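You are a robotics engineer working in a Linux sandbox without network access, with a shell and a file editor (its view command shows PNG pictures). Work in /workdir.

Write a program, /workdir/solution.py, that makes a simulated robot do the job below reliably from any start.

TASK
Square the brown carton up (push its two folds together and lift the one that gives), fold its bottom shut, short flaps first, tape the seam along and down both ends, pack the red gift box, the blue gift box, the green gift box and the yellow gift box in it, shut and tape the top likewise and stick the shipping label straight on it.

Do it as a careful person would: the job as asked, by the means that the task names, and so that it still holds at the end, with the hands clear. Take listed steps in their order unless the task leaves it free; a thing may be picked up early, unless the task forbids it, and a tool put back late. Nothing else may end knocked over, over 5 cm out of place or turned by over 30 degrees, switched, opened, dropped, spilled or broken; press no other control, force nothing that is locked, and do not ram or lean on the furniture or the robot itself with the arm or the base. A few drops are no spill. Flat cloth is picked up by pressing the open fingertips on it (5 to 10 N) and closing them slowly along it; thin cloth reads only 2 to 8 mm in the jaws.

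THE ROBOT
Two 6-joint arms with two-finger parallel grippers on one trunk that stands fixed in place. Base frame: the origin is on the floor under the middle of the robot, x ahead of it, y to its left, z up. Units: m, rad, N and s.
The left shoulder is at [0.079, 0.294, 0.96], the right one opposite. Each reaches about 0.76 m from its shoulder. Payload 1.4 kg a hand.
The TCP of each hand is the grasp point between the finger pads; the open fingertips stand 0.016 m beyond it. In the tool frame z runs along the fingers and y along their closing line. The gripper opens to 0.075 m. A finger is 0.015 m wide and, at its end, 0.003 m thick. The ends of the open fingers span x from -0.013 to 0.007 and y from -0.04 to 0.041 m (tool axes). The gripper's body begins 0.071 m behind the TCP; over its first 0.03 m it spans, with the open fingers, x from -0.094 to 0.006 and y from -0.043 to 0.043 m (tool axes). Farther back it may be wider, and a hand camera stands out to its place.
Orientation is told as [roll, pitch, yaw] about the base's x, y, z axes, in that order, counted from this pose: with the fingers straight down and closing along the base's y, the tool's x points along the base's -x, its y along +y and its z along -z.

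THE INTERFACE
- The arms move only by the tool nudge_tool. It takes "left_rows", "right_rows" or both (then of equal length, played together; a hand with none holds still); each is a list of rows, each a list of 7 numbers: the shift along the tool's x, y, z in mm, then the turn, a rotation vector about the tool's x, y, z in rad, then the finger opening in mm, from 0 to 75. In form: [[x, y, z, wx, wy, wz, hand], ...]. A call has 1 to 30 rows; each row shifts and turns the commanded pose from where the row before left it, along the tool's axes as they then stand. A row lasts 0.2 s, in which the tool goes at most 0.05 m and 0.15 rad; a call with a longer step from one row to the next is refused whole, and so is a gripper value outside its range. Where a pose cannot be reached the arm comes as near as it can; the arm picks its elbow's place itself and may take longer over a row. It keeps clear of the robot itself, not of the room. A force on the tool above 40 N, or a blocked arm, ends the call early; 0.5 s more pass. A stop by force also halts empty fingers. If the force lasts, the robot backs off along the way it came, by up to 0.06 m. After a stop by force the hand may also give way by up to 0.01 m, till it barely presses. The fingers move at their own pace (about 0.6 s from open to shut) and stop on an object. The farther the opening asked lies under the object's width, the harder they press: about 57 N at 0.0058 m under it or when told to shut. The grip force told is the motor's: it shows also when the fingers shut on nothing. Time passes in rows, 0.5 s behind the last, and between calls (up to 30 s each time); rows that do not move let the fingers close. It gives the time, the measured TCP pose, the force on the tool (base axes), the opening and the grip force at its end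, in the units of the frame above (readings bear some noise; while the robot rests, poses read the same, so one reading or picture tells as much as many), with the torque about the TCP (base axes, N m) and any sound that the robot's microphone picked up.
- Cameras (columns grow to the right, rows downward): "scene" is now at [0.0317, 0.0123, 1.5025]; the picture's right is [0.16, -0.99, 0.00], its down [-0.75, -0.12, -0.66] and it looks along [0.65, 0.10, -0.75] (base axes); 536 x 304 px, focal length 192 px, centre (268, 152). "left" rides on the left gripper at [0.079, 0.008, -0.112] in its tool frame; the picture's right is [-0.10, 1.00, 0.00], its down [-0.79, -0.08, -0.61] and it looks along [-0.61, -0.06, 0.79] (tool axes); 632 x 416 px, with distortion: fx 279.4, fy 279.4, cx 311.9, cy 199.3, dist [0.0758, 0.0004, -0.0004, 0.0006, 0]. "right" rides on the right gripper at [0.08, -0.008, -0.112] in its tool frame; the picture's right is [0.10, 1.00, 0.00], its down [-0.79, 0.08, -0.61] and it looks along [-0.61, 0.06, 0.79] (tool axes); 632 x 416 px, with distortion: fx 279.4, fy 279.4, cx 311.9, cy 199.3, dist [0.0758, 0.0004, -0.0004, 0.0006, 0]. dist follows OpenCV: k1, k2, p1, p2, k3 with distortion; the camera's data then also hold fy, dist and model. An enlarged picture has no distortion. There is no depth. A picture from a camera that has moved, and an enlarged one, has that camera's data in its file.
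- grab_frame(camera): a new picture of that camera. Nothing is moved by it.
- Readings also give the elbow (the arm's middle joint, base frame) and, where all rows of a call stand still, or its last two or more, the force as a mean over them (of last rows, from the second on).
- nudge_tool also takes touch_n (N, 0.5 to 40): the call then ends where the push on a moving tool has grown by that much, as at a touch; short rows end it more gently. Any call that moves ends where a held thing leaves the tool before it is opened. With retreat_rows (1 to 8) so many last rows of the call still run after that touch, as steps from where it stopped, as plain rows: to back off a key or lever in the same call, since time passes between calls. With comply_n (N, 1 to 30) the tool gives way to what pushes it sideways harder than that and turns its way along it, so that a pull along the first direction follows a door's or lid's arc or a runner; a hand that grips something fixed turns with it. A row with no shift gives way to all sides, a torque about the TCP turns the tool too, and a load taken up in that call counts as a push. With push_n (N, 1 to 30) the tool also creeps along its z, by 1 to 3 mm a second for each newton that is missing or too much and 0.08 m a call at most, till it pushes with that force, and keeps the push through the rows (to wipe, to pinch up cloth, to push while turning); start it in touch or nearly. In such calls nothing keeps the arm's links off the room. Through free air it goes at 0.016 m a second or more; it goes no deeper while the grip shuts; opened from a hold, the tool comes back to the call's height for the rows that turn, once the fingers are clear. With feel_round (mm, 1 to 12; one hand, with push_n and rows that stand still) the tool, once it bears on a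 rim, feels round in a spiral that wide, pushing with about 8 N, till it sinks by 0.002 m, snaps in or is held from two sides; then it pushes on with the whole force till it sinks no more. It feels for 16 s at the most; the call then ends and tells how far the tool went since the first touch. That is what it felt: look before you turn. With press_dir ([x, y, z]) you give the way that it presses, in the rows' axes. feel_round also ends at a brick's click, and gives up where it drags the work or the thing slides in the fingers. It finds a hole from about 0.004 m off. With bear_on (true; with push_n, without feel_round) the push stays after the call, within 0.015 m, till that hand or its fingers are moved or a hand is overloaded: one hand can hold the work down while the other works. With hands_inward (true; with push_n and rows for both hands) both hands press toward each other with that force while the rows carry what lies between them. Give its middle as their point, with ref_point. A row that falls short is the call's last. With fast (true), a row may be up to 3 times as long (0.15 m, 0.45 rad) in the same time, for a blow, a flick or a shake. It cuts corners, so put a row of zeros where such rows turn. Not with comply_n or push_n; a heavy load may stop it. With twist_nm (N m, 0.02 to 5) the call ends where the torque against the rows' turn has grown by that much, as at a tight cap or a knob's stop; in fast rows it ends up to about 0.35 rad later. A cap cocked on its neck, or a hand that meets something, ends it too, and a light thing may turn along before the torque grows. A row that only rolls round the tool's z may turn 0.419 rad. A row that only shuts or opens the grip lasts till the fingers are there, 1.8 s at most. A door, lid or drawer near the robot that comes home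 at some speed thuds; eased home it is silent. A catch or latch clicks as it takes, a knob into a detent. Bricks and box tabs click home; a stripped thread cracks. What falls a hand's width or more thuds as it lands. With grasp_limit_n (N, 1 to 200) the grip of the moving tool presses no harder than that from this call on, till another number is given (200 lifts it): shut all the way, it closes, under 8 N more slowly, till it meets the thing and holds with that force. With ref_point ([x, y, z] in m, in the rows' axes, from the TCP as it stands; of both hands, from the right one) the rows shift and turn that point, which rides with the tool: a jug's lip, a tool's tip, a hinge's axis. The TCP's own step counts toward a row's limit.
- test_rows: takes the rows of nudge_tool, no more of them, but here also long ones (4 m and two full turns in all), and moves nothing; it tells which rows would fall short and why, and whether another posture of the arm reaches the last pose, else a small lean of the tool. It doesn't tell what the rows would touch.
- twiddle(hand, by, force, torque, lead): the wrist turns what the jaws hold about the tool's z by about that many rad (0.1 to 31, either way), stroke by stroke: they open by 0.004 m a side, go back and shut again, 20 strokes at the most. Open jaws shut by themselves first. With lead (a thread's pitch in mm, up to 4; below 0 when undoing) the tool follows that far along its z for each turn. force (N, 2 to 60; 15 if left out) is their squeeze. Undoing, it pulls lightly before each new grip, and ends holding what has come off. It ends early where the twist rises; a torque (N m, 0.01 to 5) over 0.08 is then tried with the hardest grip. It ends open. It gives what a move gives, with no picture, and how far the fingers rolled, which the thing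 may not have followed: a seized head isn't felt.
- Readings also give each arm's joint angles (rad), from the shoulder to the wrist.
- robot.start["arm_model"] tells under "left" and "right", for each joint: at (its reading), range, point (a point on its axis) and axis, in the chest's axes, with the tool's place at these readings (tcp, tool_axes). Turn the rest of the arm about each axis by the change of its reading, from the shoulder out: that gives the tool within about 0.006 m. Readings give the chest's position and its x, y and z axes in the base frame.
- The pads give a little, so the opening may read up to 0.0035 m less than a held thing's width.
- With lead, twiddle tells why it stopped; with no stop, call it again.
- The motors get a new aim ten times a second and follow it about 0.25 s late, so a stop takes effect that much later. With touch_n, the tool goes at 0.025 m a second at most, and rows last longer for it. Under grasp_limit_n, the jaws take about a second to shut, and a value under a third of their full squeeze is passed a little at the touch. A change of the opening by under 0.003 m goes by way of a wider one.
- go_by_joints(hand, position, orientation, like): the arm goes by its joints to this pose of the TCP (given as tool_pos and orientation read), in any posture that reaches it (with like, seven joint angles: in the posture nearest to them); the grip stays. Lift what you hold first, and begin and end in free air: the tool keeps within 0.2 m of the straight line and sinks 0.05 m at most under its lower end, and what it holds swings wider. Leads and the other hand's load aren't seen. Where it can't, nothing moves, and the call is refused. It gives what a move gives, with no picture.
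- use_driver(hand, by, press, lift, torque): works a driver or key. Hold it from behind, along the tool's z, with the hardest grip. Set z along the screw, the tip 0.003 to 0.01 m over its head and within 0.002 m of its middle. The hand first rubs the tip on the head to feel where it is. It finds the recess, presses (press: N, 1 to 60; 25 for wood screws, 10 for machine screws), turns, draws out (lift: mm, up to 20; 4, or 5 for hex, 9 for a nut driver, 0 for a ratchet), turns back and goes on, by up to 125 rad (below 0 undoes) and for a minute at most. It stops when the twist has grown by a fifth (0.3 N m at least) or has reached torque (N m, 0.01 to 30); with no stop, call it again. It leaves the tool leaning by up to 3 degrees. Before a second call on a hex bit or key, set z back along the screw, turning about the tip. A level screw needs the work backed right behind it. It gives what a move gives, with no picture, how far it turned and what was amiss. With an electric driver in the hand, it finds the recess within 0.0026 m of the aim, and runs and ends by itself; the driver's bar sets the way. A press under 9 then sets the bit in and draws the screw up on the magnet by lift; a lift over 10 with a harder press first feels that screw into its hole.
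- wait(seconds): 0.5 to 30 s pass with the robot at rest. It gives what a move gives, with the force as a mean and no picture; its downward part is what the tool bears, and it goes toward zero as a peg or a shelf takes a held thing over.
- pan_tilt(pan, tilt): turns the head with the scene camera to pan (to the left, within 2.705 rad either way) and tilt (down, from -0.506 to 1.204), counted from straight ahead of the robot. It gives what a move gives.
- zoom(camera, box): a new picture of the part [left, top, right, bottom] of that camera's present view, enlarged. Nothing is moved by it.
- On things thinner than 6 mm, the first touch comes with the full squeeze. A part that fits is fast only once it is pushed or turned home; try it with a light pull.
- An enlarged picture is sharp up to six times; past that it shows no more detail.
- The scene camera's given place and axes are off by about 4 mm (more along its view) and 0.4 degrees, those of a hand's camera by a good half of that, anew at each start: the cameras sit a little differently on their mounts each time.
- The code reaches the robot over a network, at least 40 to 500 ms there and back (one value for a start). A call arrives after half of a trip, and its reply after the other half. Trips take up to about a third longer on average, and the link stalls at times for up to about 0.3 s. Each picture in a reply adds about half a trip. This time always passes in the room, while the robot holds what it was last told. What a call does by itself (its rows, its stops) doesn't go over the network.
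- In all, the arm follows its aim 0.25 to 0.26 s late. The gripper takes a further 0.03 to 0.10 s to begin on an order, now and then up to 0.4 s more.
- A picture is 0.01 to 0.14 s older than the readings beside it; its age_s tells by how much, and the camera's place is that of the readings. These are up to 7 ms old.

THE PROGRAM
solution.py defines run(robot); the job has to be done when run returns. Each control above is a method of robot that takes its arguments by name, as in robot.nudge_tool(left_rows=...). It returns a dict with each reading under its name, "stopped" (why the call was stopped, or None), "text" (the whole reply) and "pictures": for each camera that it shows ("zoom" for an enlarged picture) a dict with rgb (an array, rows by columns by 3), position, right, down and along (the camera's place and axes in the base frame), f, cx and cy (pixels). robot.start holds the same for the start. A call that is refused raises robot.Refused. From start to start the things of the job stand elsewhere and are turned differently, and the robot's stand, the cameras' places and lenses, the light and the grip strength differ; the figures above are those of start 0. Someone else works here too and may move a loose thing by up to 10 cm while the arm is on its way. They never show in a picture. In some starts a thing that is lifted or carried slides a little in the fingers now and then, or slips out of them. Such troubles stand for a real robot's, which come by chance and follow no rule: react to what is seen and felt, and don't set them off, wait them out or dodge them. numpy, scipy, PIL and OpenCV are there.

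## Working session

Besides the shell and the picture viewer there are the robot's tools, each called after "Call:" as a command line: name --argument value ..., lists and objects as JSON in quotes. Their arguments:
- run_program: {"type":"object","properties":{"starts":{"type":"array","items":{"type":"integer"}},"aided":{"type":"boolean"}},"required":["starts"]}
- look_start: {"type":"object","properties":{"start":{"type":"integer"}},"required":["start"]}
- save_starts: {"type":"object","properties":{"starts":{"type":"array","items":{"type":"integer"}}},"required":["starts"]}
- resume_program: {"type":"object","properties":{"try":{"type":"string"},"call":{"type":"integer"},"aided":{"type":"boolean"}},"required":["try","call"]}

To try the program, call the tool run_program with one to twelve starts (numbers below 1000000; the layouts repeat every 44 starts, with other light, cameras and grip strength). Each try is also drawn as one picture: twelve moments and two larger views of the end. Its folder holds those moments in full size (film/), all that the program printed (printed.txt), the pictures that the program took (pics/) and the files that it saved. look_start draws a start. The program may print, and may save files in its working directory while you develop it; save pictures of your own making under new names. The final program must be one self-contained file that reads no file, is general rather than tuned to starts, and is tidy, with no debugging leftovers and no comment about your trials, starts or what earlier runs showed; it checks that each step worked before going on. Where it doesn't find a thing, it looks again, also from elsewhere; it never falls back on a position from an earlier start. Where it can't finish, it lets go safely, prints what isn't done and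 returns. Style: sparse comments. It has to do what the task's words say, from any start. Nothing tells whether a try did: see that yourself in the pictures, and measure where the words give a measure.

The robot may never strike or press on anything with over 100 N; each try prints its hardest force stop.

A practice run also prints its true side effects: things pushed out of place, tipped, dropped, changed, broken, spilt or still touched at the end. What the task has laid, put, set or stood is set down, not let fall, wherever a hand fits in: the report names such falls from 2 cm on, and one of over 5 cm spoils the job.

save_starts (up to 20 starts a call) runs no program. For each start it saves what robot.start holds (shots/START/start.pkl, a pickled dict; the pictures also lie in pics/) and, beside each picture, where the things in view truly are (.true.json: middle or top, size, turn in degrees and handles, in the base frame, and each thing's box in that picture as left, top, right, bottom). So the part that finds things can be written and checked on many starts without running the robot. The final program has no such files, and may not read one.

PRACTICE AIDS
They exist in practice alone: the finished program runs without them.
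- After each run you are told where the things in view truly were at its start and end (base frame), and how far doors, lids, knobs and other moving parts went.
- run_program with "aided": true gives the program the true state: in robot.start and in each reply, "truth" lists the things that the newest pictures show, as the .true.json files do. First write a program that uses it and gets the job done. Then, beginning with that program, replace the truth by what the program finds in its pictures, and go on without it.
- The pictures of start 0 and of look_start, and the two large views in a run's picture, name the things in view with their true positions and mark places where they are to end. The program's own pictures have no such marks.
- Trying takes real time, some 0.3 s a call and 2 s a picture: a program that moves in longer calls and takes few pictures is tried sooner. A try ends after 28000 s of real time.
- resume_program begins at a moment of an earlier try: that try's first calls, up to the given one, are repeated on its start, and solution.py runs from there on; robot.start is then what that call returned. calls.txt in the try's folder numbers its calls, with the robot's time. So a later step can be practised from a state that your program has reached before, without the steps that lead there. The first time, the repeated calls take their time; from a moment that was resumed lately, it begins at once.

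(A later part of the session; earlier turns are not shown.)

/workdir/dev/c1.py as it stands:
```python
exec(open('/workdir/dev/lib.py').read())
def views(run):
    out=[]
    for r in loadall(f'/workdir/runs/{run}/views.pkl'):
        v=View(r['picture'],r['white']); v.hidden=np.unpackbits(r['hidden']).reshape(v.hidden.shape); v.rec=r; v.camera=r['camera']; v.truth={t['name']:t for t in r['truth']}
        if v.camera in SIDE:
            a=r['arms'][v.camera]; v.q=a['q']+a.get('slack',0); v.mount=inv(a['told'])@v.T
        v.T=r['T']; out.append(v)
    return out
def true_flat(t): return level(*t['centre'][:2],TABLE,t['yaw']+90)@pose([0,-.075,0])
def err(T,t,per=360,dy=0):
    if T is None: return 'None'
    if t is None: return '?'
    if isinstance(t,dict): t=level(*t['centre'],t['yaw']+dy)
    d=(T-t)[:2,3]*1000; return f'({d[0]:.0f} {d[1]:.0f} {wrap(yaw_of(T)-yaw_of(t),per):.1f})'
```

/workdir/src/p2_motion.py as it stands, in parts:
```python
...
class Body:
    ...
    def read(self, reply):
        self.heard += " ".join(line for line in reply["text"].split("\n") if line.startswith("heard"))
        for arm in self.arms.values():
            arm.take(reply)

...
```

```bash
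cd /workdir && cat src/p4_eyes.py
```

```text
# ---------------------------------------------------------------- finding things

def best(fits, least):
    T, share = max(fits, key=lambda found: found[1], default=(None, 0))
    return T if share >= least else None


def near_robot(p):
    return 0.1 < p[0] < 0.9 and abs(p[1]) < 0.75


def flat_in(view):
    fits = []
    for blob in view.blobs("card", TABLE + 0.008, 15)[:4]:
        T, size = rectangle(blob, TABLE)
        if size[0] > 0.3 and 0.17 < size[1] < 0.4:
            T = slid(T, (0, 0, 90))
            fits.append(fit_on_table(view, {"lit card": FLAT}, T))
    T = best(fits, 0.3)
    if T is None:
        return None

    def slots(T):
        lines = [[(x, y, 0.012) for x in (-0.11, -0.09, -0.07, 0.07, 0.09, 0.11)] for y in np.linspace(0.02, 0.05, 31)]
        light = sample(view.rgb[..., 0], view.project(apply(T, lines))).mean(1)
        return light.min() / np.median(light)

    return best([fit_on_table(view, {"lit card": FLAT}, min(T, slid(T, (0, 0, 180)), key=slots))], 0.45)


def carton_fits(view, T, parts, spread):
    """Fits of the shape parts(x) on the table near the pose T, each as ((pose, x), share)."""
    def tried(T):
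        x, share = fit([(view, "card")], lambda x: [apply(slid(T, x), parts(x[3:]))], vec(0.03, 0.03, 15, *spread), (30, 16, 8, 4))
        return (slid(T, x), x[3:]), share

    fits, expected = [tried(T)], apply(T, parts(np.zeros(len(spread))))
    if fits[0][1] < 0.75:
        z = expected[..., 2].mean()
        for blob, outline in zip(view.blobs("card", z, 15)[:1], patches(view.cover(expected))):
            fits += [tried(slid(T, (*(blob.mean(0) - view.on_level(outline[:, 0], z).mean(0))[:2], a))) for a in (0, -20, 20)]
    return fits


def tube_in(view, flat):
    """The lying carton: the pose that it would have if it were pressed flat, and the angle by which it stands open."""
    fits = []
    for angle in (90, 4, 30, 60):
        if best(fits, 0.8) is None:
            parts = lambda x: apply(lying(angle + x[0]), carton_parts(corner=angle + x[0]))
            fits += [((T, angle + x[0]), share + 0.07 * (angle == 90)) for (T, x), share in carton_fits(view, flat, parts, [15])]
    return best(fits, 0.6)


def carton_in(view, poses, upper, lower):
    """The squared carton near the best of these poses: its pose and the angles of its upper flaps."""
    parts = lambda x: carton_parts(upper + x[1:], lower, 90 + x[0])
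    return best([((found, upper + x[1:]), share) for T in poses for (found, x), share in carton_fits(view, T, parts, (8, 6, 6, 6, 6))], 0.55)


def gift_in(view, colour, floor=TABLE, where=lambda T: True):
    fits = []
    for name in ("whole " + colour, "whole faint " + colour):
        for blob in view.blobs(name, floor + GIFT[2] / 2)[:5]:
            T, size = rectangle(blob, floor + GIFT[2] / 2)
            if 0.05 < size[0] < 0.15 and 0.03 < size[1] < 0.12 and near_robot(T[:3, 3]) and where(T):
                reach = np.clip(0.014 * view.focal[0] / apart(T, view.T)[0], 4, 24)
                fits += [fit_on_table(view, {name: [GIFT_BLOCK]}, slid(T, (0, 0, a)), (reach, reach, reach / 2, 3)) for a in (0, 45, 90, 135)]
    return best(fits, 0.55)


def gun_in(view):
    fits, red = [], [rectangle(blob, GUN_HEIGHT) for blob in view.blobs("red", GUN_HEIGHT + ROLL[2])[:8]]
    for (hub, size), (handle, length) in itertools.permutations(red, 2):
        d = (hub - handle)[:3, 3]
        if 0.06 < size[1] <= size[0] < 0.09 and length[0] > 0.09 and 0.1 < norm(d) < 0.18:
            T = level(*hub[:3, 3], deg(np.arctan2(d[1], d[0])) - 8) @ pose(-ROLL * [1, 1, 0])
            fits.append(fit_on_table(view, GUN, T))
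    return best(fits, 0.35)


def held_gun_in(view, T, grasp):
    """The gun near the pose T. It may have slid between the pads or turned about them."""
    model = {"red": GUN["red"], "card": GUN["card"], "tape": GUN["card"] + [drum(*ROLLER[:2], 0.0125, -ROLL[2], ROLL[2]), TAPE_RUN]}

    def tried(angle):
        moved = lambda x: T @ pose(grasp, rot(Y, angle)) @ small(x) @ pose(-grasp)
        x, share = fit([(view, name) for name in model], lambda x: placed(model, moved(x)), vec(0.004, 0.001, 0.003, 0.01, 0.04, 0.007), (16, 12, 7, 3))
        return moved(x), share - 0.002 * abs(angle)

    return best(map(tried, range(-16, 17, 4)), 0.2)


def label_in(view, z=LABEL_HEIGHT):
    def barcode(T):
        return sample(view.rgb[..., 1], view.project(apply(T, grid((-0.044, -0.028), (-0.022, 0.022))))).mean()

    fits = []
    for blob in view.blobs("paper", z)[:10]:
        T, size = rectangle(blob, z)
        if norm(size - [0.114, 0.076]) < 0.03:
            fits.append(fit_on_table(view, {"whole paper": [LABEL]}, min(T, slid(T, (0, 0, 180)), key=barcode), (7, 3)))
    return best(fits, 0.6)


def held_label_in(view, T):
    """The label as it droops from the fingers: the pose near T that it would have if it stood out level."""
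    def moved(x):
        return T @ pose(PINCH) @ level(*x[:2], 0, x[2]) @ pose(-PINCH)

    def tried(droop):
        def shape(x):
            slopes = 22 + x[3] + (droop + x[4]) * vec(0, 0, 0.6, 0.9, 1)
            spine = PINCH + np.cumsum(vec(-0.015, 0.0285, 0.0285, 0.0285, 0.0285)[:, None] * np.column_stack([cos(slopes), 0 * slopes, -sin(slopes)]), 0)
            return [[apply(moved(x), [p + y * Y for p in spine[k:k + 2] for y in (-0.038, 0.038)]) for k in range(4)]]

        x, share = fit([(view, "whole paper")], shape, vec(0.008, 0.012, 10, 5, 10), (40, 24, 12, 5, 3))
        return moved(x), share

    return best(map(tried, (0, 20, 40)), 0.4)


def leaflet_in(view, known):
    """The leaflet as a list of at most one block. Its drawings are the only brown that belongs to no known thing."""
    drawings = [blob for blob in view.blobs("card", TABLE, 3) if 0.5 < blob[:, 0].min() < 1.2 and abs(blob[:, 1].mean()) < 0.5
                and room(blob.mean(0)[None], known) > 0.05]
    if len(drawings) < 2:
        return []
    x, y, _ = np.concatenate(drawings).T
    return [apply(pose([x.min() - 0.035, y.mean(), TABLE], rot(Y, 25)), block((0, -0.26, 0), (0.05, 0.26, 0.3)))]


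def table_edges_in(view, things):
    """The x of the table's front edge and the y of its left one, from the long straight steps of light beyond the things on it."""
    def steps(xs, ys, axis):
        points = np.stack(np.broadcast_arrays(*np.meshgrid(xs, ys, indexing="ij"), TABLE), -1).swapaxes(0, axis)
        light = np.log(5 + sample(view.rgb.mean(2), view.project(points)))
        change = np.pad(np.median(light[4:] - light[:-4], axis=1), 2)
        return change - median_filter(change, 17)

    xs, ys, depth = np.arange(things[:, 0].min() - 0.01, 0.15, -0.003), np.arange(0.42, 0.76, 0.003), np.linspace(0.38, 0.72, 80)
    ahead = abs(steps(xs, np.linspace(-0.55, 0.45, 150), 0))
    sides = steps(depth, ys - TABLE_WIDTH, 1) + 3 * abs(steps(depth, ys, 1))
    return xs[np.argmax(ahead >= min(0.6 * ahead.max(), 0.08))], max(ys[sides.argmax()], things[:, 1].max() + 0.08)


def camera_mount(side):
    s = SIDE[side]
    return pose([0.0795, 0.008 * s, -0.112], axes(vec(-0.61, -0.06 * s, 0.79), vec(-0.1 * s, 1, 0)))


def viewpoints(arm, middle, other_arm, count=9):
    """Postures, as unlike each other as may be, in which a hand's camera looks at a point of the table."""
    s, mount, pool = SIDE[arm.side], camera_mount(arm.side), []
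    for yaw, lean, pitch, far in itertools.product((-30, 0, 45, 90, 120), (0, 20, 40), (0, 20, 40), (0.26, 0.32, 0.38, 0.44)):
        T = pose(middle, rot(X, -s * lean) @ rot(Y, -pitch) @ rot(Z, -s * yaw) @ DOWN) @ pose(-apply(mount, far * unit([0, -0.25, 1])))
        if arm.margin(T) > 0.12 and (T @ mount)[2, 3] > TABLE + 0.5 * far:
            spheres = arm_balls(arm.side, T, 75)
            x, y, z, r = spheres.T
            if min(z - r) > TABLE + 0.1 and max(x + r) < 0.6 and max(s * y + r) < 0.45 and min(x[:40]) > 0.13 and gap(spheres, other_arm) > 0.06:
                pool.append((arm.joints(T) * [2, 2, 1.5, 1, 1, 0.7], T))
    chosen = pool[:1]
    while len(chosen) < min(count, len(pool)):
        chosen.append(max(pool, key=lambda a: min(norm(a[0] - b[0]) for b in chosen)))
    return [T for _, T in sorted(chosen, key=lambda a: -a[0][5])]


class Eyes:
    def __init__(self, robot, body):
        self.robot, self.body = robot, body
        self.white = {name: white_of(picture["rgb"]) for name, picture in robot.start["pictures"].items()}
        self.error = {name: np.eye(4) for name in self.white}
        self.scene = None

    def view(self, picture, camera):
        view = View(picture, self.white[camera])
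        if camera in SIDE:
            arm = self.body.arms[camera]
            view.q, view.mount = arm.q + arm.slack, inv(arm.told) @ view.T
            view.T = arm.at @ view.mount
        view.T = view.T @ self.error[camera]
        for side, arm in self.body.arms.items():
            view.hide(arm_balls(side, arm.at, arm.width))
        return view

    def look(self, camera="scene"):
        return self.view(self.robot.grab_frame(camera=camera)["pictures"][camera], camera)

    def face(self, pan=0.0, tilt=1.0):
        self.robot.pan_tilt(pan=pan, tilt=tilt)
        self.scene = self.look()

    def zoom(self, points, border=0.05):
        size = vec(*self.scene.rgb.shape[1::-1])
        px = self.scene.project(np.reshape(points, (-1, 1, 3)) + block((-border, -border, 0), (border, border, 0)))
        low, high = px.min((0, 1)), px.max((0, 1))
        half = size / 2 * np.clip(np.max((high - low) / size), 1 / 6, 1)
        middle = np.clip((low + high) / 2, half, size - half)
        reply = self.robot.zoom(camera="scene", box=[*(middle - half).tolist(), *(middle + half).tolist()])
        return self.view(reply["pictures"]["zoom"], "scene")

    def calibrate_head(self, view, flat):
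        """The flat carton's known size tells how the head camera really sits. Gives the carton's pose."""
        spread = vec(0.004, 0.004, 0.008, 0.007, 0.007, 0.007, 0.03, 0.03, 5)
        shape = lambda x: [apply(view.T @ inv(view.T @ small(x)) @ slid(flat, x[6:]), FLAT)]
        x, _ = fit([(view, "lit card")], shape, spread, (5, 3))
        self.error["scene"] = self.error["scene"] @ small(x)
        return slid(flat, x[6:])

    def calibrate_arm(self, arm, views, flat):
        """Finds an arm's joint zeros, base and camera mount from its own pictures of the flat carton."""
        shoulder = pose(SHOULDER[arm.side])
        base = lambda x: shoulder @ small(x[6:]) @ inv(shoulder)
        camera = lambda view, x: base(x) @ fk(arm.side, view.q + x[:6]) @ view.mount @ small(x[12:])
        spread = np.repeat([0.015, 0.04, 0.008, 0.015, 0.0015, 0.003], 3)
        x, share = fit([(view, "lit card") for view in views],
                       lambda x: [apply(view.T @ inv(camera(view, x)) @ flat, FLAT) for view in views], spread, (40, 30, 16, 8, 4, 3))
        if share > 0.6:
            arm.offset, arm.base, self.error[arm.side] = x[:6], base(x), small(x[12:])
            arm.goal = arm.at
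        return share > 0.6
```

```bash
cd /workdir && cat dev/debug.py dev/x7.py dev/mk.sh dev/sim.sh; ls runs | tail -14; ls runs/*059_start30* ; cat runs/*059_start30*/notes.txt | head -60
```

```text
# ================================================================ development only
import pickle, os, inspect, copy, time as _time
np.set_printoptions(precision=4, suppress=True, linewidth=170)
def note(*a):
    with open('notes.txt', 'a') as f: print(*a, file=f)
def dump(name, o):
    with open(name, 'ab') as f: pickle.dump(o, f)
def fm(v, k=1000): return '(' + ' '.join(f'{x * k:.0f}' for x in v) + ')'
def caller():
    skip = {'hop', 'open_slowly', 'rub', 'carry', 'lift', 'send', 'move', 'swing', 'settle', 'grip', 'caller', 'call', '_send', '_view', 'look', 'zoom', 'view', '<lambda>', '<dictcomp>', 'both'}
    f = inspect.currentframe()
    while f.f_code.co_name in skip: f = f.f_back
    return f'{f.f_code.co_name}:{f.f_lineno}'
def true_box(truth):
    T = {t['name'].replace('brown carton', '').strip(): t for t in truth}
    W = dict(left=vec(-.1118, 0, 0), right=vec(.1118, 0, 0), front=vec(0, .0767, 0), back=vec(0, -.0767, 0))
    P, Q = [], []
    for n, w in W.items():
        k = '' if n == 'front' else n + ' wall'
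        if k in T: P.append(w); Q.append(T[k]['centre'])
        for e, s in (('top', 1), ('bottom', -1)):
            if f'{n} {e} flap' in T: P.append(w + s * Z * (.042 if w[0] else .0455)); Q.append(T[f'{n} {e} flap']['pivot'])
    if len(P) < 3: return None
    P, Q = np.array(P), np.array(Q)
    if np.linalg.svd(P - P.mean(0))[1][1] < .01: return None
    R = Rotation.align_vectors(Q - Q.mean(0), P - P.mean(0))[0].as_matrix()
    return pose(Q.mean(0) - R @ P.mean(0), R)
def brief(truth):
    B = true_box(truth); T = {t['name'].replace('brown carton ', ''): t for t in truth}
    o = '' if B is None else f'B{fm(B[:3, 3])} y{wrap(yaw_of(B) - 30, 180) + 30 if abs(B[2, 0]) < .7 else wrap(deg(np.arctan2(B[1, 2], B[0, 2])), 180):.0f} t{deg(np.arccos(np.clip(B[2, 2], -1, 1))):.0f}'
    w = [T[k]['now'] for k in ('left wall', 'right wall') if k in T]
    if w: o += f' w{w[0]:.0f}'
    for e in ('bottom', 'top'):
        a = [T.get(f'{n} {e} flap') for n in ('left', 'right', 'front', 'back')]
        if any(t and abs(t['now']) > 2 for t in a): o += f' {e[0]}[' + ' '.join(f"{t['now']:.0f}" if t else '-' for t in a) + ']'
    return o
class Spy:
    def __init__(s, robot):
        s._r = robot; s.start = robot.start; s.Refused = robot.Refused; s.last = robot.start; s.calls = 0; s.time = robot.start.get('time', 0)
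    def __getattr__(s, n):
        def call(**k):
            r = getattr(s._r, n)(**k); s.calls += 1; s.last = r; s.time = r.get('time', s.time)
            for l in r['text'].split('\n') if n in ('nudge_tool', 'wait') else ():
                if l and not l.startswith(('time', 'left_', 'right_', 'chest', 'head', 'left joints allow', 'right joints allow', 'stops so far', 'heard')): note('   >', l[:200])
            return r
        return call
    truth = property(lambda s: {t['name']: t for t in s.last.get('truth', [])})
SPY = None
def spy(robot):
    global SPY
    SPY = Spy(robot); return SPY
class _P(pickle.Pickler):
    def persistent_id(s, o):
        if o is SPY: return 'SPY'
        if isinstance(o, type) and globals().get(o.__name__) is o and o.__name__ != 'Rotation': return o.__name__
class _U(pickle.Unpickler):
    def persistent_load(s, n): return globals()[n]
def save_state(job, k):
    r = SPY.wait(seconds=0.5)
    with open(f"state_{r['time']:.2f}_{r['left_tool_pos'][0]:.3f}.pkl", 'wb') as f: _P(f).dump((k, SPY.calls, job))
def load_state(start):
    import glob
    f = sorted(glob.glob(f"/workdir/runs/*/state_*.pkl"), key=lambda f: (round(abs(float(f[:-4].split('_')[-2]) - start['time']) + 50 * abs(float(f[:-4].split('_')[-1]) - start['left_tool_pos'][0]), 2), -os.path.getmtime(f)))[0]
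    k, SPY.calls, job = _U(open(f, 'rb')).load(); note('resumed', f, start['time'])
    return k, job
def run(robot, upto=99):
    robot = spy(robot)
    first, job = load_state(robot.start) if robot.start['time'] > 1 else (0, Job(robot))
    first = FIRST or first
    for k, (name, step) in list(enumerate(job.steps()))[first:UPTO]:
        if k > first: save_state(job, k)
        note(f'== {k} {name} @{SPY.calls} {SPY.time:.0f}s')
        def noted():
            try: step()
            except Exception as e:
                import traceback
                note('FAILED', name, repr(e), ' '.join(f'{f.name}:{f.lineno}' for f in traceback.extract_tb(e.__traceback__)[1:])); job.eyes.zoom(vec(.43, 0, .8), .25); raise
        if not job.attempt(name, noted, TRIES): job.attempt("let go", job.withdraw, 1); print('GAVE UP at', k); return
    if UPTO > first: save_state(job, min(UPTO, len(job.steps())))
    note(f'== end @{SPY.calls} {SPY.time:.0f}s'); after(job)
TRIES = 3
UPTO, FIRST = 99, 0
def after(job): pass
def _patch():
    send, view = Body.send, Eyes.view
    def _send(self, rows, **o):
        ok = send(self, rows, **o); out = []
        for s in rows:
            a = self.arms[s]
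            out.append(f"{s[0]}{fm(a.end)} e{fm(a.end - apply(a.goal, a.push_at))} F{fm(a.force, 1)} w{a.width:.0f}")
        t = SPY.last.get('truth', []); c = caller()
        if self.right.weight > 3 and 'right' in rows and ('roller' in c or c.startswith(('inch', 'press_t'))):
            G = inv(self.seam()) @ self.right.at @ inv(self.hold); g, s = true_gun(t), true_seam(t)
            out = [f"{fm(apply(G, ROLLER))} p{deg(np.arctan2(-G[2, 0], -G[0, 0])):.0f} d{fm(self.drag, 10)} T" + (fm(apply(inv(s) @ g, ROLLER)) if g is not None and s is not None else '')]
        if c.startswith('stow') and (B := true_box(t)) is not None:
            F = level(*B[:2, 3], .763, wrap(yaw_of(B) + 90, 180) - 90)
            out += [k['name'][0] + fm(apply(inv(F), k['centre'])) + f"t{k['tilt']}" for k in t if k['name'].endswith('gift box') and not k['name'].startswith('goal') and norm((k['centre'] - B[:3, 3])[:2]) < .13]
        h = [l[7:] for l in SPY.last['text'].split('\n') if l.startswith('heard')]
        note(f' #{SPY.calls} {c}', ' '.join(out), brief(t), *h)
        dump('moves.pkl', dict(call=SPY.calls, time=SPY.time, by=caller(), arms={s: dict(a.__dict__) for s, a in self.arms.items()}, truth=SPY.last.get('truth', []), rows=rows))
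        return ok
    def _view(self, picture, camera):
        v = view(self, picture, camera)
        dump('views.pkl', dict(call=SPY.calls, by=caller(), camera=camera, picture=picture, white=self.white[camera], T=v.T, hidden=np.packbits(v.hidden), arms={s: dict(a.__dict__) for s, a in self.body.arms.items()}, truth=SPY.last.get('truth', [])))
        return v
    Body.send, Eyes.view = _send, _view
_patch()
def after(job): job.eyes.look('left')
_fb=Bench.find_box
def fb(s,*a,**k):
    ok=_fb(s,*a,**k); T=true_box(SPY.last.get('truth',[]))
    note('   box',ok,fm(s.box[:3,3]),f'{yaw_of(s.box):.0f} ',fm(s.upper,1) if ok else '','|',brief(SPY.last.get('truth',[]))); return ok
Bench.find_box=fb
_f=Bench.find
def ff(s,name,*a,**k):
    T=_f(s,name,*a,**k)
    if isinstance(T,np.ndarray): note('   found',name,fm(T[:3,3]),f'{yaw_of(T):.0f}')
    return T
Bench.find=ff
def true_gun(truth):
    g={t['name']:t for t in truth}.get('red tape gun')
    if g:
        c=np.array(g['centre']); z=vec(sin(g['yaw'])*sin(g['tilt']),-cos(g['yaw'])*sin(g['tilt']),cos(g['tilt']))
        d=c-g['handles'][0]; up=deg(np.arcsin(d[2]/norm(d)))-10.8*sin(g['tilt']); x=vec(cos(g['yaw'])*cos(up),sin(g['yaw'])*cos(up),sin(up))
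        side=unit(np.cross(x,Z)); k=np.clip(cos(g['tilt'])/cos(up),-1,1)
        return pose(c,axes(side*np.sqrt(1-k*k)+np.cross(side,x)*k,x))
def true_seam(truth):
    B=true_box(truth)
    return None if B is None else level(*B[:2,3],B[2,3]+.04725,wrap(yaw_of(B)-30,180)+210)
_sg=Taper.see_gun
def sg(s):
    _sg(s); s.eyes.look('right'); note('   hold',fm(apply(s.hold,FINGERTIP)),f'{deg(np.arctan2(s.hold[0,2],-s.hold[2,2])):.0f}')
Taper.see_gun=sg
_pl=Labeller.press_label
def pl(job):
    try: _pl(job)
    finally:
        job.eyes.look(); l=SPY.truth.get('shipping label'); S=true_seam(SPY.last.get('truth',[]))
        if l and S is not None: note('  ## label',fm(apply(inv(S),l['centre'])),'yaw',round(wrap(l['yaw']+90-yaw_of(S),180)),l['tilt'],l['foot_top_z'])
Labeller.press_label=pl
_ft=Bench.find_tube
def ft(s): _ft(s); note('   tube',fm(s.flat[:3,3]),f'{yaw_of(s.flat):.0f} open {s.opening:.0f} |',brief(SPY.last.get('truth',[])))
Bench.find_tube=ft
_take = Arm.take
def _take2(s, r): _take(s, r); s.force = np.array(r[s.side + "_wrist_force"])
Arm.take = _take2
def after(job): pass
#!/bin/bash
# mk.sh extra files...: builds solution.py
cd /workdir; cat src/p*.py dev/debug.py "$@" > solution.py
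cd /workdir; export OMP_NUM_THREADS=1; echo "$@" | xargs -n $(( ($#+1)/2 )) -P2 python3 dev/sim.py 2>&1 | sort -n -s | cut -c1-${W:-330}
057_start18
058_start18
059_start20
059_start21
059_start22
059_start23
059_start24
059_start25
059_start26
059_start27
059_start28
059_start29
059_start30
059_start55
calls.txt
film
film.png
moves.pkl
notes.txt
pics
printed.txt
solution.py
views.pkl
== 0 find the things @0 0s
 #1 park:918 l(348 361 1164) e(3 1 -1) F(0 0 3) w75 r(347 -358 1158) e(2 2 -6) F(1 -0 1) w75 B(422 -172 746) y27 t90
   found carton (444 -210 740) 27
 #6 calibrate:988 l(272 -95 937) e(-0 -0 -3) F(-2 2 -0) w75 B(416 -160 717) y27 t90 w2
 #8 calibrate:988 l(350 -178 873) e(-0 3 -5) F(-3 5 -2) w75 B(416 -160 717) y27 t90 w2
 #10 calibrate:988 l(357 -64 973) e(-4 1 -3) F(4 -3 1) w75 B(416 -160 717) y27 t90 w2
 #12 calibrate:988 l(329 -93 899) e(-1 2 -2) F(-0 0 1) w75 B(416 -160 717) y27 t90 w2
 #14 calibrate:988 l(399 -26 869) e(-3 3 -5) F(0 0 0) w75 B(416 -160 717) y27 t90 w2
 #16 calibrate:988 l(310 -88 883) e(-1 -2 5) F(-0 -0 2) w75 B(416 -160 717) y27 t90 w2
 #18 calibrate:988 l(337 -153 930) e(1 2 -4) F(-1 6 -2) w75 B(416 -160 717) y27 t90 w2
 #20 calibrate:988 l(417 -118 877) e(1 2 -4) F(3 -4 0) w75 B(416 -160 717) y27 t90 w2
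 #22 calibrate:988 l(403 23 901) e(-2 -2 -2) F(2 -3 -1) w75 B(416 -160 717) y27 t90 w2
 #24 park:918 l(346 360 1164) e(0 0 -1) F(-0 -1 -2) w75 B(422 -172 746) y27 t90
   found carton (446 -214 740) 27
 #45 calibrate:988 r(272 -174 968) e(1 1 -1) F(0 -1 1) w75 B(416 -160 717) y27 t90 w2
 #47 calibrate:988 r(421 -204 847) e(-5 1 -3) F(-3 1 -0) w75 B(416 -160 717) y27 t90 w2
 #49 calibrate:988 r(310 -248 921) e(-1 2 -2) F(2 1 1) w75 B(416 -160 717) y27 t90 w2
 #51 calibrate:988 r(375 -295 943) e(-1 1 -2) F(-4 1 -1) w75 B(416 -160 717) y27 t90 w2
 #53 calibrate:988 r(361 -252 882) e(-1 -2 -3) F(3 0 1) w75 B(416 -160 717) y27 t90 w2
 #55 calibrate:988 r(275 -309 955) e(-2 -0 -2) F(0 1 1) w75 B(416 -160 717) y27 t90 w2
 #57 calibrate:988 r(448 -259 902) e(-3 1 -2) F(-4 -0 -1) w75 B(420 -170 738) y114 t93 w2
 #59 calibrate:988 r(358 -254 881) e(-3 -3 -3) F(2 0 -1) w75 B(416 -160 717) y27 t90 w2
 #61 calibrate:988 r(402 -291 1015) e(-3 0 -2) F(-2 0 -2) w75 B(416 -160 717) y27 t90 w2
 #63 park:918 r(346 -361 1164) e(1 -1 -1) F(1 1 1) w75 
 #65 park:918 l(344 359 1168) e(-1 -1 4) F(-0 -3 -2) w75 
   found carton (450 -218 740) -151
 #69 calibrate:988 r(277 -181 968) e(2 -2 -1) F(1 -1 1) w75 B(416 -160 717) y27 t90 w2
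 #71 calibrate:988 r(426 -208 848) e(-4 1 -2) F(-4 -0 -0) w75 B(416 -160 717) y27 t90 w2
 #73 calibrate:988 r(315 -252 921) e(-0 1 -3) F(2 -0 1) w75 B(416 -160 717) y27 t90 w2
 #75 calibrate:988 r(378 -297 943) e(-2 2 -1) F(-4 2 -2) w75 B(416 -160 717) y27 t90 w2
 #77 calibrate:988 r(300 -292 977) e(-0 -1 -1) F(3 1 1) w75 B(416 -160 717) y27 t90 w2
 #79 calibrate:988 r(348 -266 868) e(-0 -2 -1) F(0 0 2) w75 B(416 -160 717) y27 t90 w2
 #81 calibrate:988 r(279 -308 954) e(-2 4 -2) F(1 1 -1) w75 B(416 -160 717) y27 t90 w2
 #83 calibrate:988 r(416 -253 901) e(-3 2 -3) F(-3 -0 -1) w75 B(420 -170 738) y114 t93 w2
 #85 calibrate:988 r(475 -253 901) e(-2 2 -4) F(-5 -0 -0) w75 B(416 -160 717) y27 t90 w2
 #87 park:918 r(345 -359 1162) e(0 1 -3) F(1 1 -2) w75 B(422 -172 746) y27 t90
   found carton (425 -169 740) 27
 #104 calibrate:988 r(289 -141 922) e(-1 -1 -2) F(1 -0 1) w75 B(416 -160 717) y27 t90 w2
 #106 calibrate:988 r(400 -159 845) e(-5 1 -5) F(-4 -1 -1) w75 B(416 -160 717) y27 t90 w2
 #108 calibrate:988 r(290 -203 923) e(0 2 -0) F(2 0 1) w75 B(416 -160 717) y27 t90 w2
 #110 calibrate:988 r(378 -293 927) e(-2 2 -1) F(-3 1 -2) w75 B(416 -160 717) y27 t90 w2
 #112 calibrate:988 r(274 -320 935) e(-1 -1 -3) F(3 0 2) w75 B(416 -160 717) y27 t90 w2
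 #114 calibrate:988 r(322 -218 867) e(-1 -3 -2) F(1 0 1) w75 B(417 -169 732) y108 t102 w2
 #116 calibrate:988 r(435 -185 850) e(-3 1 -0) F(-3 -1 -1) w75 B(416 -160 717) y27 t90 w2
 #118 calibrate:988 r(377 -245 1014) e(-5 1 -3) F(1 2 -0) w75 B(416 -160 717) y27 t90 w2
 #120 calibrate:988 r(314 -288 898) e(-1 2 -5) F(1 0 1) w75 B(416 -160 717) y27 t90 w2
 #122 park:918 r(346 -359 1162) e(1 1 -2) F(-1 2 -3) w75 B(422 -172 746) y27 t90
   found carton (448 -213 740) 27
FAILED find the things Trouble("the right hand's camera does not agree with the head's") survey:975
 #140 withdraw:1832 l(342 362 1169) e(-1 0 0) F(0 -2 -1) w75 B(422 -172 746) y27 t90
 #141 withdraw:1832 r(346 -358 1163) e(-0 0 0) F(-1 0 -1) w75 B(422 -172 746) y27 t90
   found carton (453 -221 740) -152
 #155 calibrate:988 l(273 -174 964) e(-2 1 -5) F(-2 4 -1) w75 B(416 -160 717) y27 t90 w2
 #157 calibrate:988 l(274 -99 936) e(-1 0 -4) F(1 -2 0) w75 B(416 -160 717) y27 t90 w2
 #159 calibrate:988 l(408 -181 904) e(-0 -4 3) F(-1 2 0) w75 B(416 -160 717) y27 t90 w2
 #161 calibrate:988 l(380 -70 901) e(0 -1 -3) F(5 -2 0) w75 B(416 -160 717) y27 t90 w2
 #163 calibrate:988 l(312 -91 877) e(-2 0 -1) F(0 -1 2) w75 B(416 -160 717) y27 t90 w2
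 #165 calibrate:988 l(314 -137 982) e(-1 2 -4) F(-1 5 -1) w75 B(416 -160 717) y27 t90 w2
 #167 calibrate:988 l(454 -69 919) e(-2 6 -3) F(-6 4 -3) w75 B(416 -160 717) y27 t90 w2
 #169 calibrate:988 l(408 -48 972) e(0 2 -2) F(2 -2 0) w75 B(416 -160 717) y27 t90 w2
```

```bash
cd /workdir && cat src/p3_vision.py; cat dev/st.py; ls runs/059_start30/pics | head
```

```text
# ---------------------------------------------------------------- vision

TINTS = {"card": (29, 14, 0.2), "tape": (31, 11, 0.55), "red": (-4, 16, 0.3), "yellow": (53, 11, 0.3),
         "green": (138, 40, 0.22), "blue": (221, 20, 0.33)}


def white_of(rgb):
    pixels = rgb[::4, ::4].reshape(-1, 3).astype(float)
    pixels = pixels[(pixels.min(1) > 0.68 * pixels.max(1)) & (pixels.max(1) < 250) & (pixels.mean(1) > 60)]
    return np.median(pixels / pixels.mean(1, keepdims=True), 0) if len(pixels) > 50 else np.ones(3)


def sample(image, px):
    return map_coordinates(image, [px[..., 1] - 0.5, px[..., 0] - 0.5], order=1, mode="nearest", output=float)


def fill(image, px, value=1):
    hull = cv2.convexHull(np.clip(px, -3000, 3000).astype(np.float32))
    cv2.fillConvexPoly(image, np.round((hull - 0.5) * 8).astype(np.int32), value, shift=3)


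def patches(mask):
    found = cv2.findContours(mask, cv2.RETR_EXTERNAL, cv2.CHAIN_APPROX_NONE)[0]
    return [contour for contour in sorted(found, key=cv2.contourArea, reverse=True) if len(contour) > 11]


class View:
    """A picture without distortion or colour cast, with its camera and the pixels that the arms hide."""

    def __init__(self, picture, white):
        R = Rotation.from_matrix(np.column_stack([picture[k] for k in ("right", "down", "along")])).as_matrix()
        self.T = pose(picture["position"], R)
        self.focal, self.centre = vec(picture["f"], picture.get("fy", picture["f"])), vec(picture["cx"], picture["cy"])
        self.rgb = (picture["rgb"] / white).astype(np.float32)
        self.hidden = self.blank()
        if "dist" in picture:
            K = np.array([[self.focal[0], 0, self.centre[0]], [0, self.focal[1], self.centre[1]], [0, 0, 1]])
            grid = cv2.initUndistortRectifyMap(K, vec(*picture["dist"]), None, K, self.rgb.shape[1::-1], cv2.CV_32FC1)
            self.rgb = cv2.remap(self.rgb, *grid, cv2.INTER_LINEAR, borderMode=cv2.BORDER_REPLICATE)
            self.hidden = cv2.remap(self.hidden, *grid, cv2.INTER_NEAREST, borderValue=1)
        self.rgb = cv2.GaussianBlur(self.rgb, (0, 0), 0.6)

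    def blank(self):
        return np.zeros(self.rgb.shape[:2], np.uint8)

    def project(self, points):
        p = apply(inv(self.T), points)
        return p[..., :2] / np.maximum(p[..., 2:], 0.01) * self.focal + self.centre

    def on_level(self, px, z):
        xy = (np.asarray(px, float) - self.centre) / self.focal
        ray = np.concatenate([xy, np.ones_like(xy[..., :1])], -1) @ self.T[:3, :3].T
        return self.T[:3, 3] + ray * (z - self.T[2, 3]) / np.minimum(ray[..., 2:], -0.01)

    def shows(self, px):
        return (px > 8).all(-1) & (px < vec(*self.rgb.shape[1::-1]) - 8).all(-1) & (sample(self.hidden, px) == 0)

    def hide(self, spheres):
        for p, radius, px in zip(apply(inv(self.T), spheres[:, :3]), spheres[:, 3], self.project(spheres[:, :3])):
            if p[2] > 0.04:
                cv2.circle(self.hidden, (int(px[0]), int(px[1])), int(self.focal[0] * (radius + 0.004) / p[2]), 1, -1)

    def tint(self, name):
        *manner, colour = name.split()
        hue, saturation, value = cv2.split(cv2.cvtColor(self.rgb, cv2.COLOR_RGB2HSV))
        if colour == "paper":
            mask = (saturation < 0.2) & (value > np.percentile(value, (50, 99.7)).mean())
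        else:
            middle, spread, least = TINTS[colour]
            saturation *= 1 + 0.8 * ("faint" in manner)
            mask = (abs(wrap(hue - middle)) < spread) & (saturation > least) & (saturation * value > (22 if colour == "blue" else 12))
        if "lit" in manner and mask.any():
            mask &= value > 0.62 * np.median(value[mask])
        mask = mask.astype(np.uint8)
        if "whole" in manner:
            for contour in patches(cv2.dilate(mask, None, iterations=3)):
                cv2.fillConvexPoly(mask, cv2.convexHull(contour), 1)
            mask = cv2.erode(mask, None, iterations=3)
        return mask

    def blobs(self, name, z, least=1):
        """The patches of a colour, largest first, each as its outline on the level z."""
        mask = cv2.morphologyEx(self.tint(name), cv2.MORPH_OPEN, cv2.getStructuringElement(cv2.MORPH_ELLIPSE, (least, least)))
        return [self.on_level(contour[:, 0] + 0.5, z) for contour in patches(mask)]

    def cover(self, parts):
        image = self.blank()
        for part in parts:
            fill(image, self.project(part))
        return image

    def outline(self, parts):
        """Visible points on the outline of convex parts, as weights of their corners, with outward normals."""
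        corners = np.concatenate(parts)
        px, weights, normals, first = self.project(corners), [], [], 0
        for part in parts:
            ring = first + cv2.convexHull(px[first:first + len(part)].astype(np.float32), returnPoints=False)[:, 0]
            first += len(part)
            for i, j in zip(ring, np.roll(ring, -1)):
                n = min(int(norm(px[j] - px[i]) / 6 + 0.4), 60)
                for t in (np.arange(n) + 0.5) / max(n, 1):
                    weights.append(np.bincount([i, j], [1 - t, t], len(corners)))
                    normals.append(unit(px[j] - px[i])[::-1] * [1, -1])
        weights, normals = np.reshape(weights, (-1, len(corners))), np.reshape(normals, (-1, 2))
        at = self.project(weights @ corners)
        cover = self.cover(parts)
        keep = self.shows(at) & (sample(cover, at + 2 * normals) + sample(cover, at + 6 * normals) < 0.5)
        return weights[keep], normals[keep], at[keep]

    def match(self, parts, mask, reach):
        """Pairs outline points with the nearest place where the colour ends."""
        weights, normals, at = self.outline(parts)
        steps = np.arange(-reach - 3, reach + 3.1, 0.25)
        lines = at[:, None] + normals[:, None] * steps[:, None]
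        inside = sample(mask, lines)
        colour = np.stack([sample(self.rgb[..., k], lines) for k in range(3)], -1)
        change = norm(colour[:, 9:-15] - colour[:, 15:-9], axis=-1) * (inside[:, :-24] - inside[:, 24:] > 0.5)
        change *= self.shows(lines[:, 24:]) * (1 - 0.3 * (steps[12:-12] / (reach + 6)) ** 2)
        found = change.max(1) > 6
        return weights[found], normals[found], (at + normals * steps[12 + change.argmax(1), None])[found], len(at)


def fit(targets, shape, spread, reaches=(14, 7, 3)):
    """Fits x so that, for each (view, colour) of targets, the convex parts in shape(x) end where that colour does.

    Gives x and the share of the outlines that agrees."""
    x, masks = np.zeros(len(spread)), [view.tint(name) for view, name in targets]

    def misses(x):
        return np.concatenate([np.sum((view.project(w @ np.concatenate(parts)) - to) * n, 1)
                               for (view, _), parts, (w, n, to, _) in zip(targets, shape(x), pairs)])

    def cost(x):
        off = misses(x) / scale
        return np.r_[np.sign(off) * np.sqrt(np.log1p(off * off)) * 0.4, x / spread]

    for reach in reaches:
        scale = reach / 3
        pairs = [view.match(parts, mask, reach) for (view, _), parts, mask in zip(targets, shape(x), masks)]
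        x = least_squares(cost, x, x_scale=spread, max_nfev=12).x
    return x, np.sum(abs(misses(x)) < 2) / max(sum(p[3] for p in pairs), 20)


def fit_on_table(view, model, T, reaches=(14, 7, 3)):
    """Slides and turns a model, given as convex parts by colour, from the pose T onto its picture."""
    x, share = fit([(view, name) for name in model], lambda x: placed(model, slid(T, x)), vec(0.03, 0.03, 15), reaches)
    return slid(T, x), share


def placed(model, T):
    return [[apply(T, part) for part in parts] for parts in model.values()]


def rectangle(points, z):
    """Pose (x along the longer side) and size of the least rectangle round level points."""
    (x, y), (a, b), yaw = cv2.minAreaRect(points[:, :2].astype(np.float32))
    return level(x, y, z, wrap(yaw + 90 * (a < b), 180)), vec(max(a, b), min(a, b))


# ---------------------------------------------------------------- shapes

BOARD, FLAP = 0.0035, 0.0755
HALF = vec(0.11, 0.075)
HINGE = (0.042, 0.0455)
GIFT = vec(0.08, 0.056, 0.032)
GIFT_BLOCK = block(-GIFT / 2, GIFT / 2)
COLOURS = ("red", "blue", "green", "yellow")
LABEL = block((-0.057, -0.038, 0), (0.057, 0.038, 0))
LABEL_HEIGHT, PINCH = TABLE + 0.075, vec(-0.042, 0, 0)
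FEEDER = block((-0.057, -0.06, -0.075), (0.085, 0.06, 0))
GUN_HEIGHT = TABLE + 0.029
ROLL, ROLLER = vec(0.037, 0.0085, 0.024), vec(0.1415, -0.0505, 0)
HANDLE = block((-0.151, -0.0285, -0.0135), (-0.023, -0.0075, 0.0135))
GUN = {"red": [HANDLE], "card": [drum(*ROLL[:2], 0.054, -ROLL[2], ROLL[2])]}
TAPE_RUN = np.array([[x, y, z] for x, y in ((0.085, 0.005), (0.133, -0.059), (0.15, -0.045)) for z in (-ROLL[2], ROLL[2])])
GUN_BLOCKS = np.array([HANDLE, block((-0.03, -0.046, -0.029), (0.091, 0.063, 0.029)), block((0.09, -0.063, -0.029), (0.155, -0.02, 0.029))])
FLAT_BLOCK = block((-0.122, -0.185, 0), (0.122, 0.185, 0.03))
OPEN, SPRUNG, SHUT = vec(0, 0, 0, 0), vec(89, 52, 89, 52), vec(90, 90, 90, 90)


def carton_parts(upper=OPEN, lower=OPEN, corner=90):
    """Four walls, four upper and four lower flaps, each in the order +x, +y, -x, -y. The seam runs along x."""
    slant = HALF[1] * vec(cos(corner), sin(corner), 0)
    walls, flaps = [], {1: [], -1: []}
    for k, (middle, along) in enumerate(((HALF[0] * X, slant), (slant, -X), (-HALF[0] * X, -slant), (-slant, X))):
        frame, half, hinge = pose(middle, axes(Z, along)) @ pose(-BOARD / 2 * Y), HALF[1 - k % 2], HINGE[k % 2]
        walls.append(apply(frame, block((-half, -BOARD / 2, -hinge), (half, BOARD / 2, hinge))))
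        for end, angles in ((1, upper), (-1, lower)):
            flap = block((0.003 - half, -BOARD / 2, 0), (half - 0.003, BOARD / 2, end * FLAP))
            flaps[end].append(apply(frame @ pose(end * hinge * Z, rot(X, -end * angles[k])), flap))
    return np.array(walls + flaps[1] + flaps[-1])


def lying(angle):
    """The pose of the carton, opened by this angle, in the frame of the flat one."""
    return pose([0, 0.072 - HALF[1] * cos(angle), BOARD + HALF[1] * sin(angle)], axes(-X, Y))


def sheet(half, y0, z0, y1, z1):
    return np.array([[x, y, z] for x in (-half, half) for y, z in ((y0, z0), (y1, z1))]) / 1000


# The upper faces of the flat carton, from the table under its middle; its slots lie toward +y.
FLAT = np.array([sheet(121.5, -182, 12.3, 32, 12.3), sheet(45.5, -185, 12.3, 35, 12.3), sheet(118, 32, 12.3, 182, 7),
                 sheet(42, 35, 12.3, 185, 7), sheet(121.5, 32, 3.5, 182, 3.5)])

exec(open('/workdir/dev/c1.py').read())
import glob
class _U(pickle.Unpickler):
    def persistent_load(s,n): return globals().get(n)
def state(run,step):
    for f in glob.glob(f'/workdir/runs/{run}/state_*.pkl'):
        k,c,j=_U(open(f,'rb')).load()
        if k==step: return j
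000_left.json
000_left.png
000_right.json
000_right.png
000_scene.json
000_scene.png
003_scene.json
003_scene.png
004_zoom.json
004_zoom.png
```

```bash
cd /workdir && cat dev/c1.py; cat > /tmp/e1.py <<'E'
exec(open('/workdir/dev/st.py').read())
vs=views('059_start30')
print([(v.call,v.by) if hasattr(v,'call') else None for v in vs[:4]])
E
python3 /tmp/e1.py
```

```text
exec(open('/workdir/dev/lib.py').read())
def views(run):
    out=[]
    for r in loadall(f'/workdir/runs/{run}/views.pkl'):
        v=View(r['picture'],r['white']); v.hidden=np.unpackbits(r['hidden']).reshape(v.hidden.shape); v.rec=r; v.camera=r['camera']; v.truth={t['name']:t for t in r['truth']}
        if v.camera in SIDE:
            a=r['arms'][v.camera]; v.q=a['q']+a.get('slack',0); v.mount=inv(a['told'])@v.T
        v.T=r['T']; out.append(v)
    return out
def true_flat(t): return level(*t['centre'][:2],TABLE,t['yaw']+90)@pose([0,-.075,0])
def err(T,t,per=360,dy=0):
    if T is None: return 'None'
    if t is None: return '?'
    if isinstance(t,dict): t=level(*t['centre'],t['yaw']+dy)
    d=(T-t)[:2,3]*1000; return f'({d[0]:.0f} {d[1]:.0f} {wrap(yaw_of(T)-yaw_of(t),per):.1f})'
[None, None, None, None]
```

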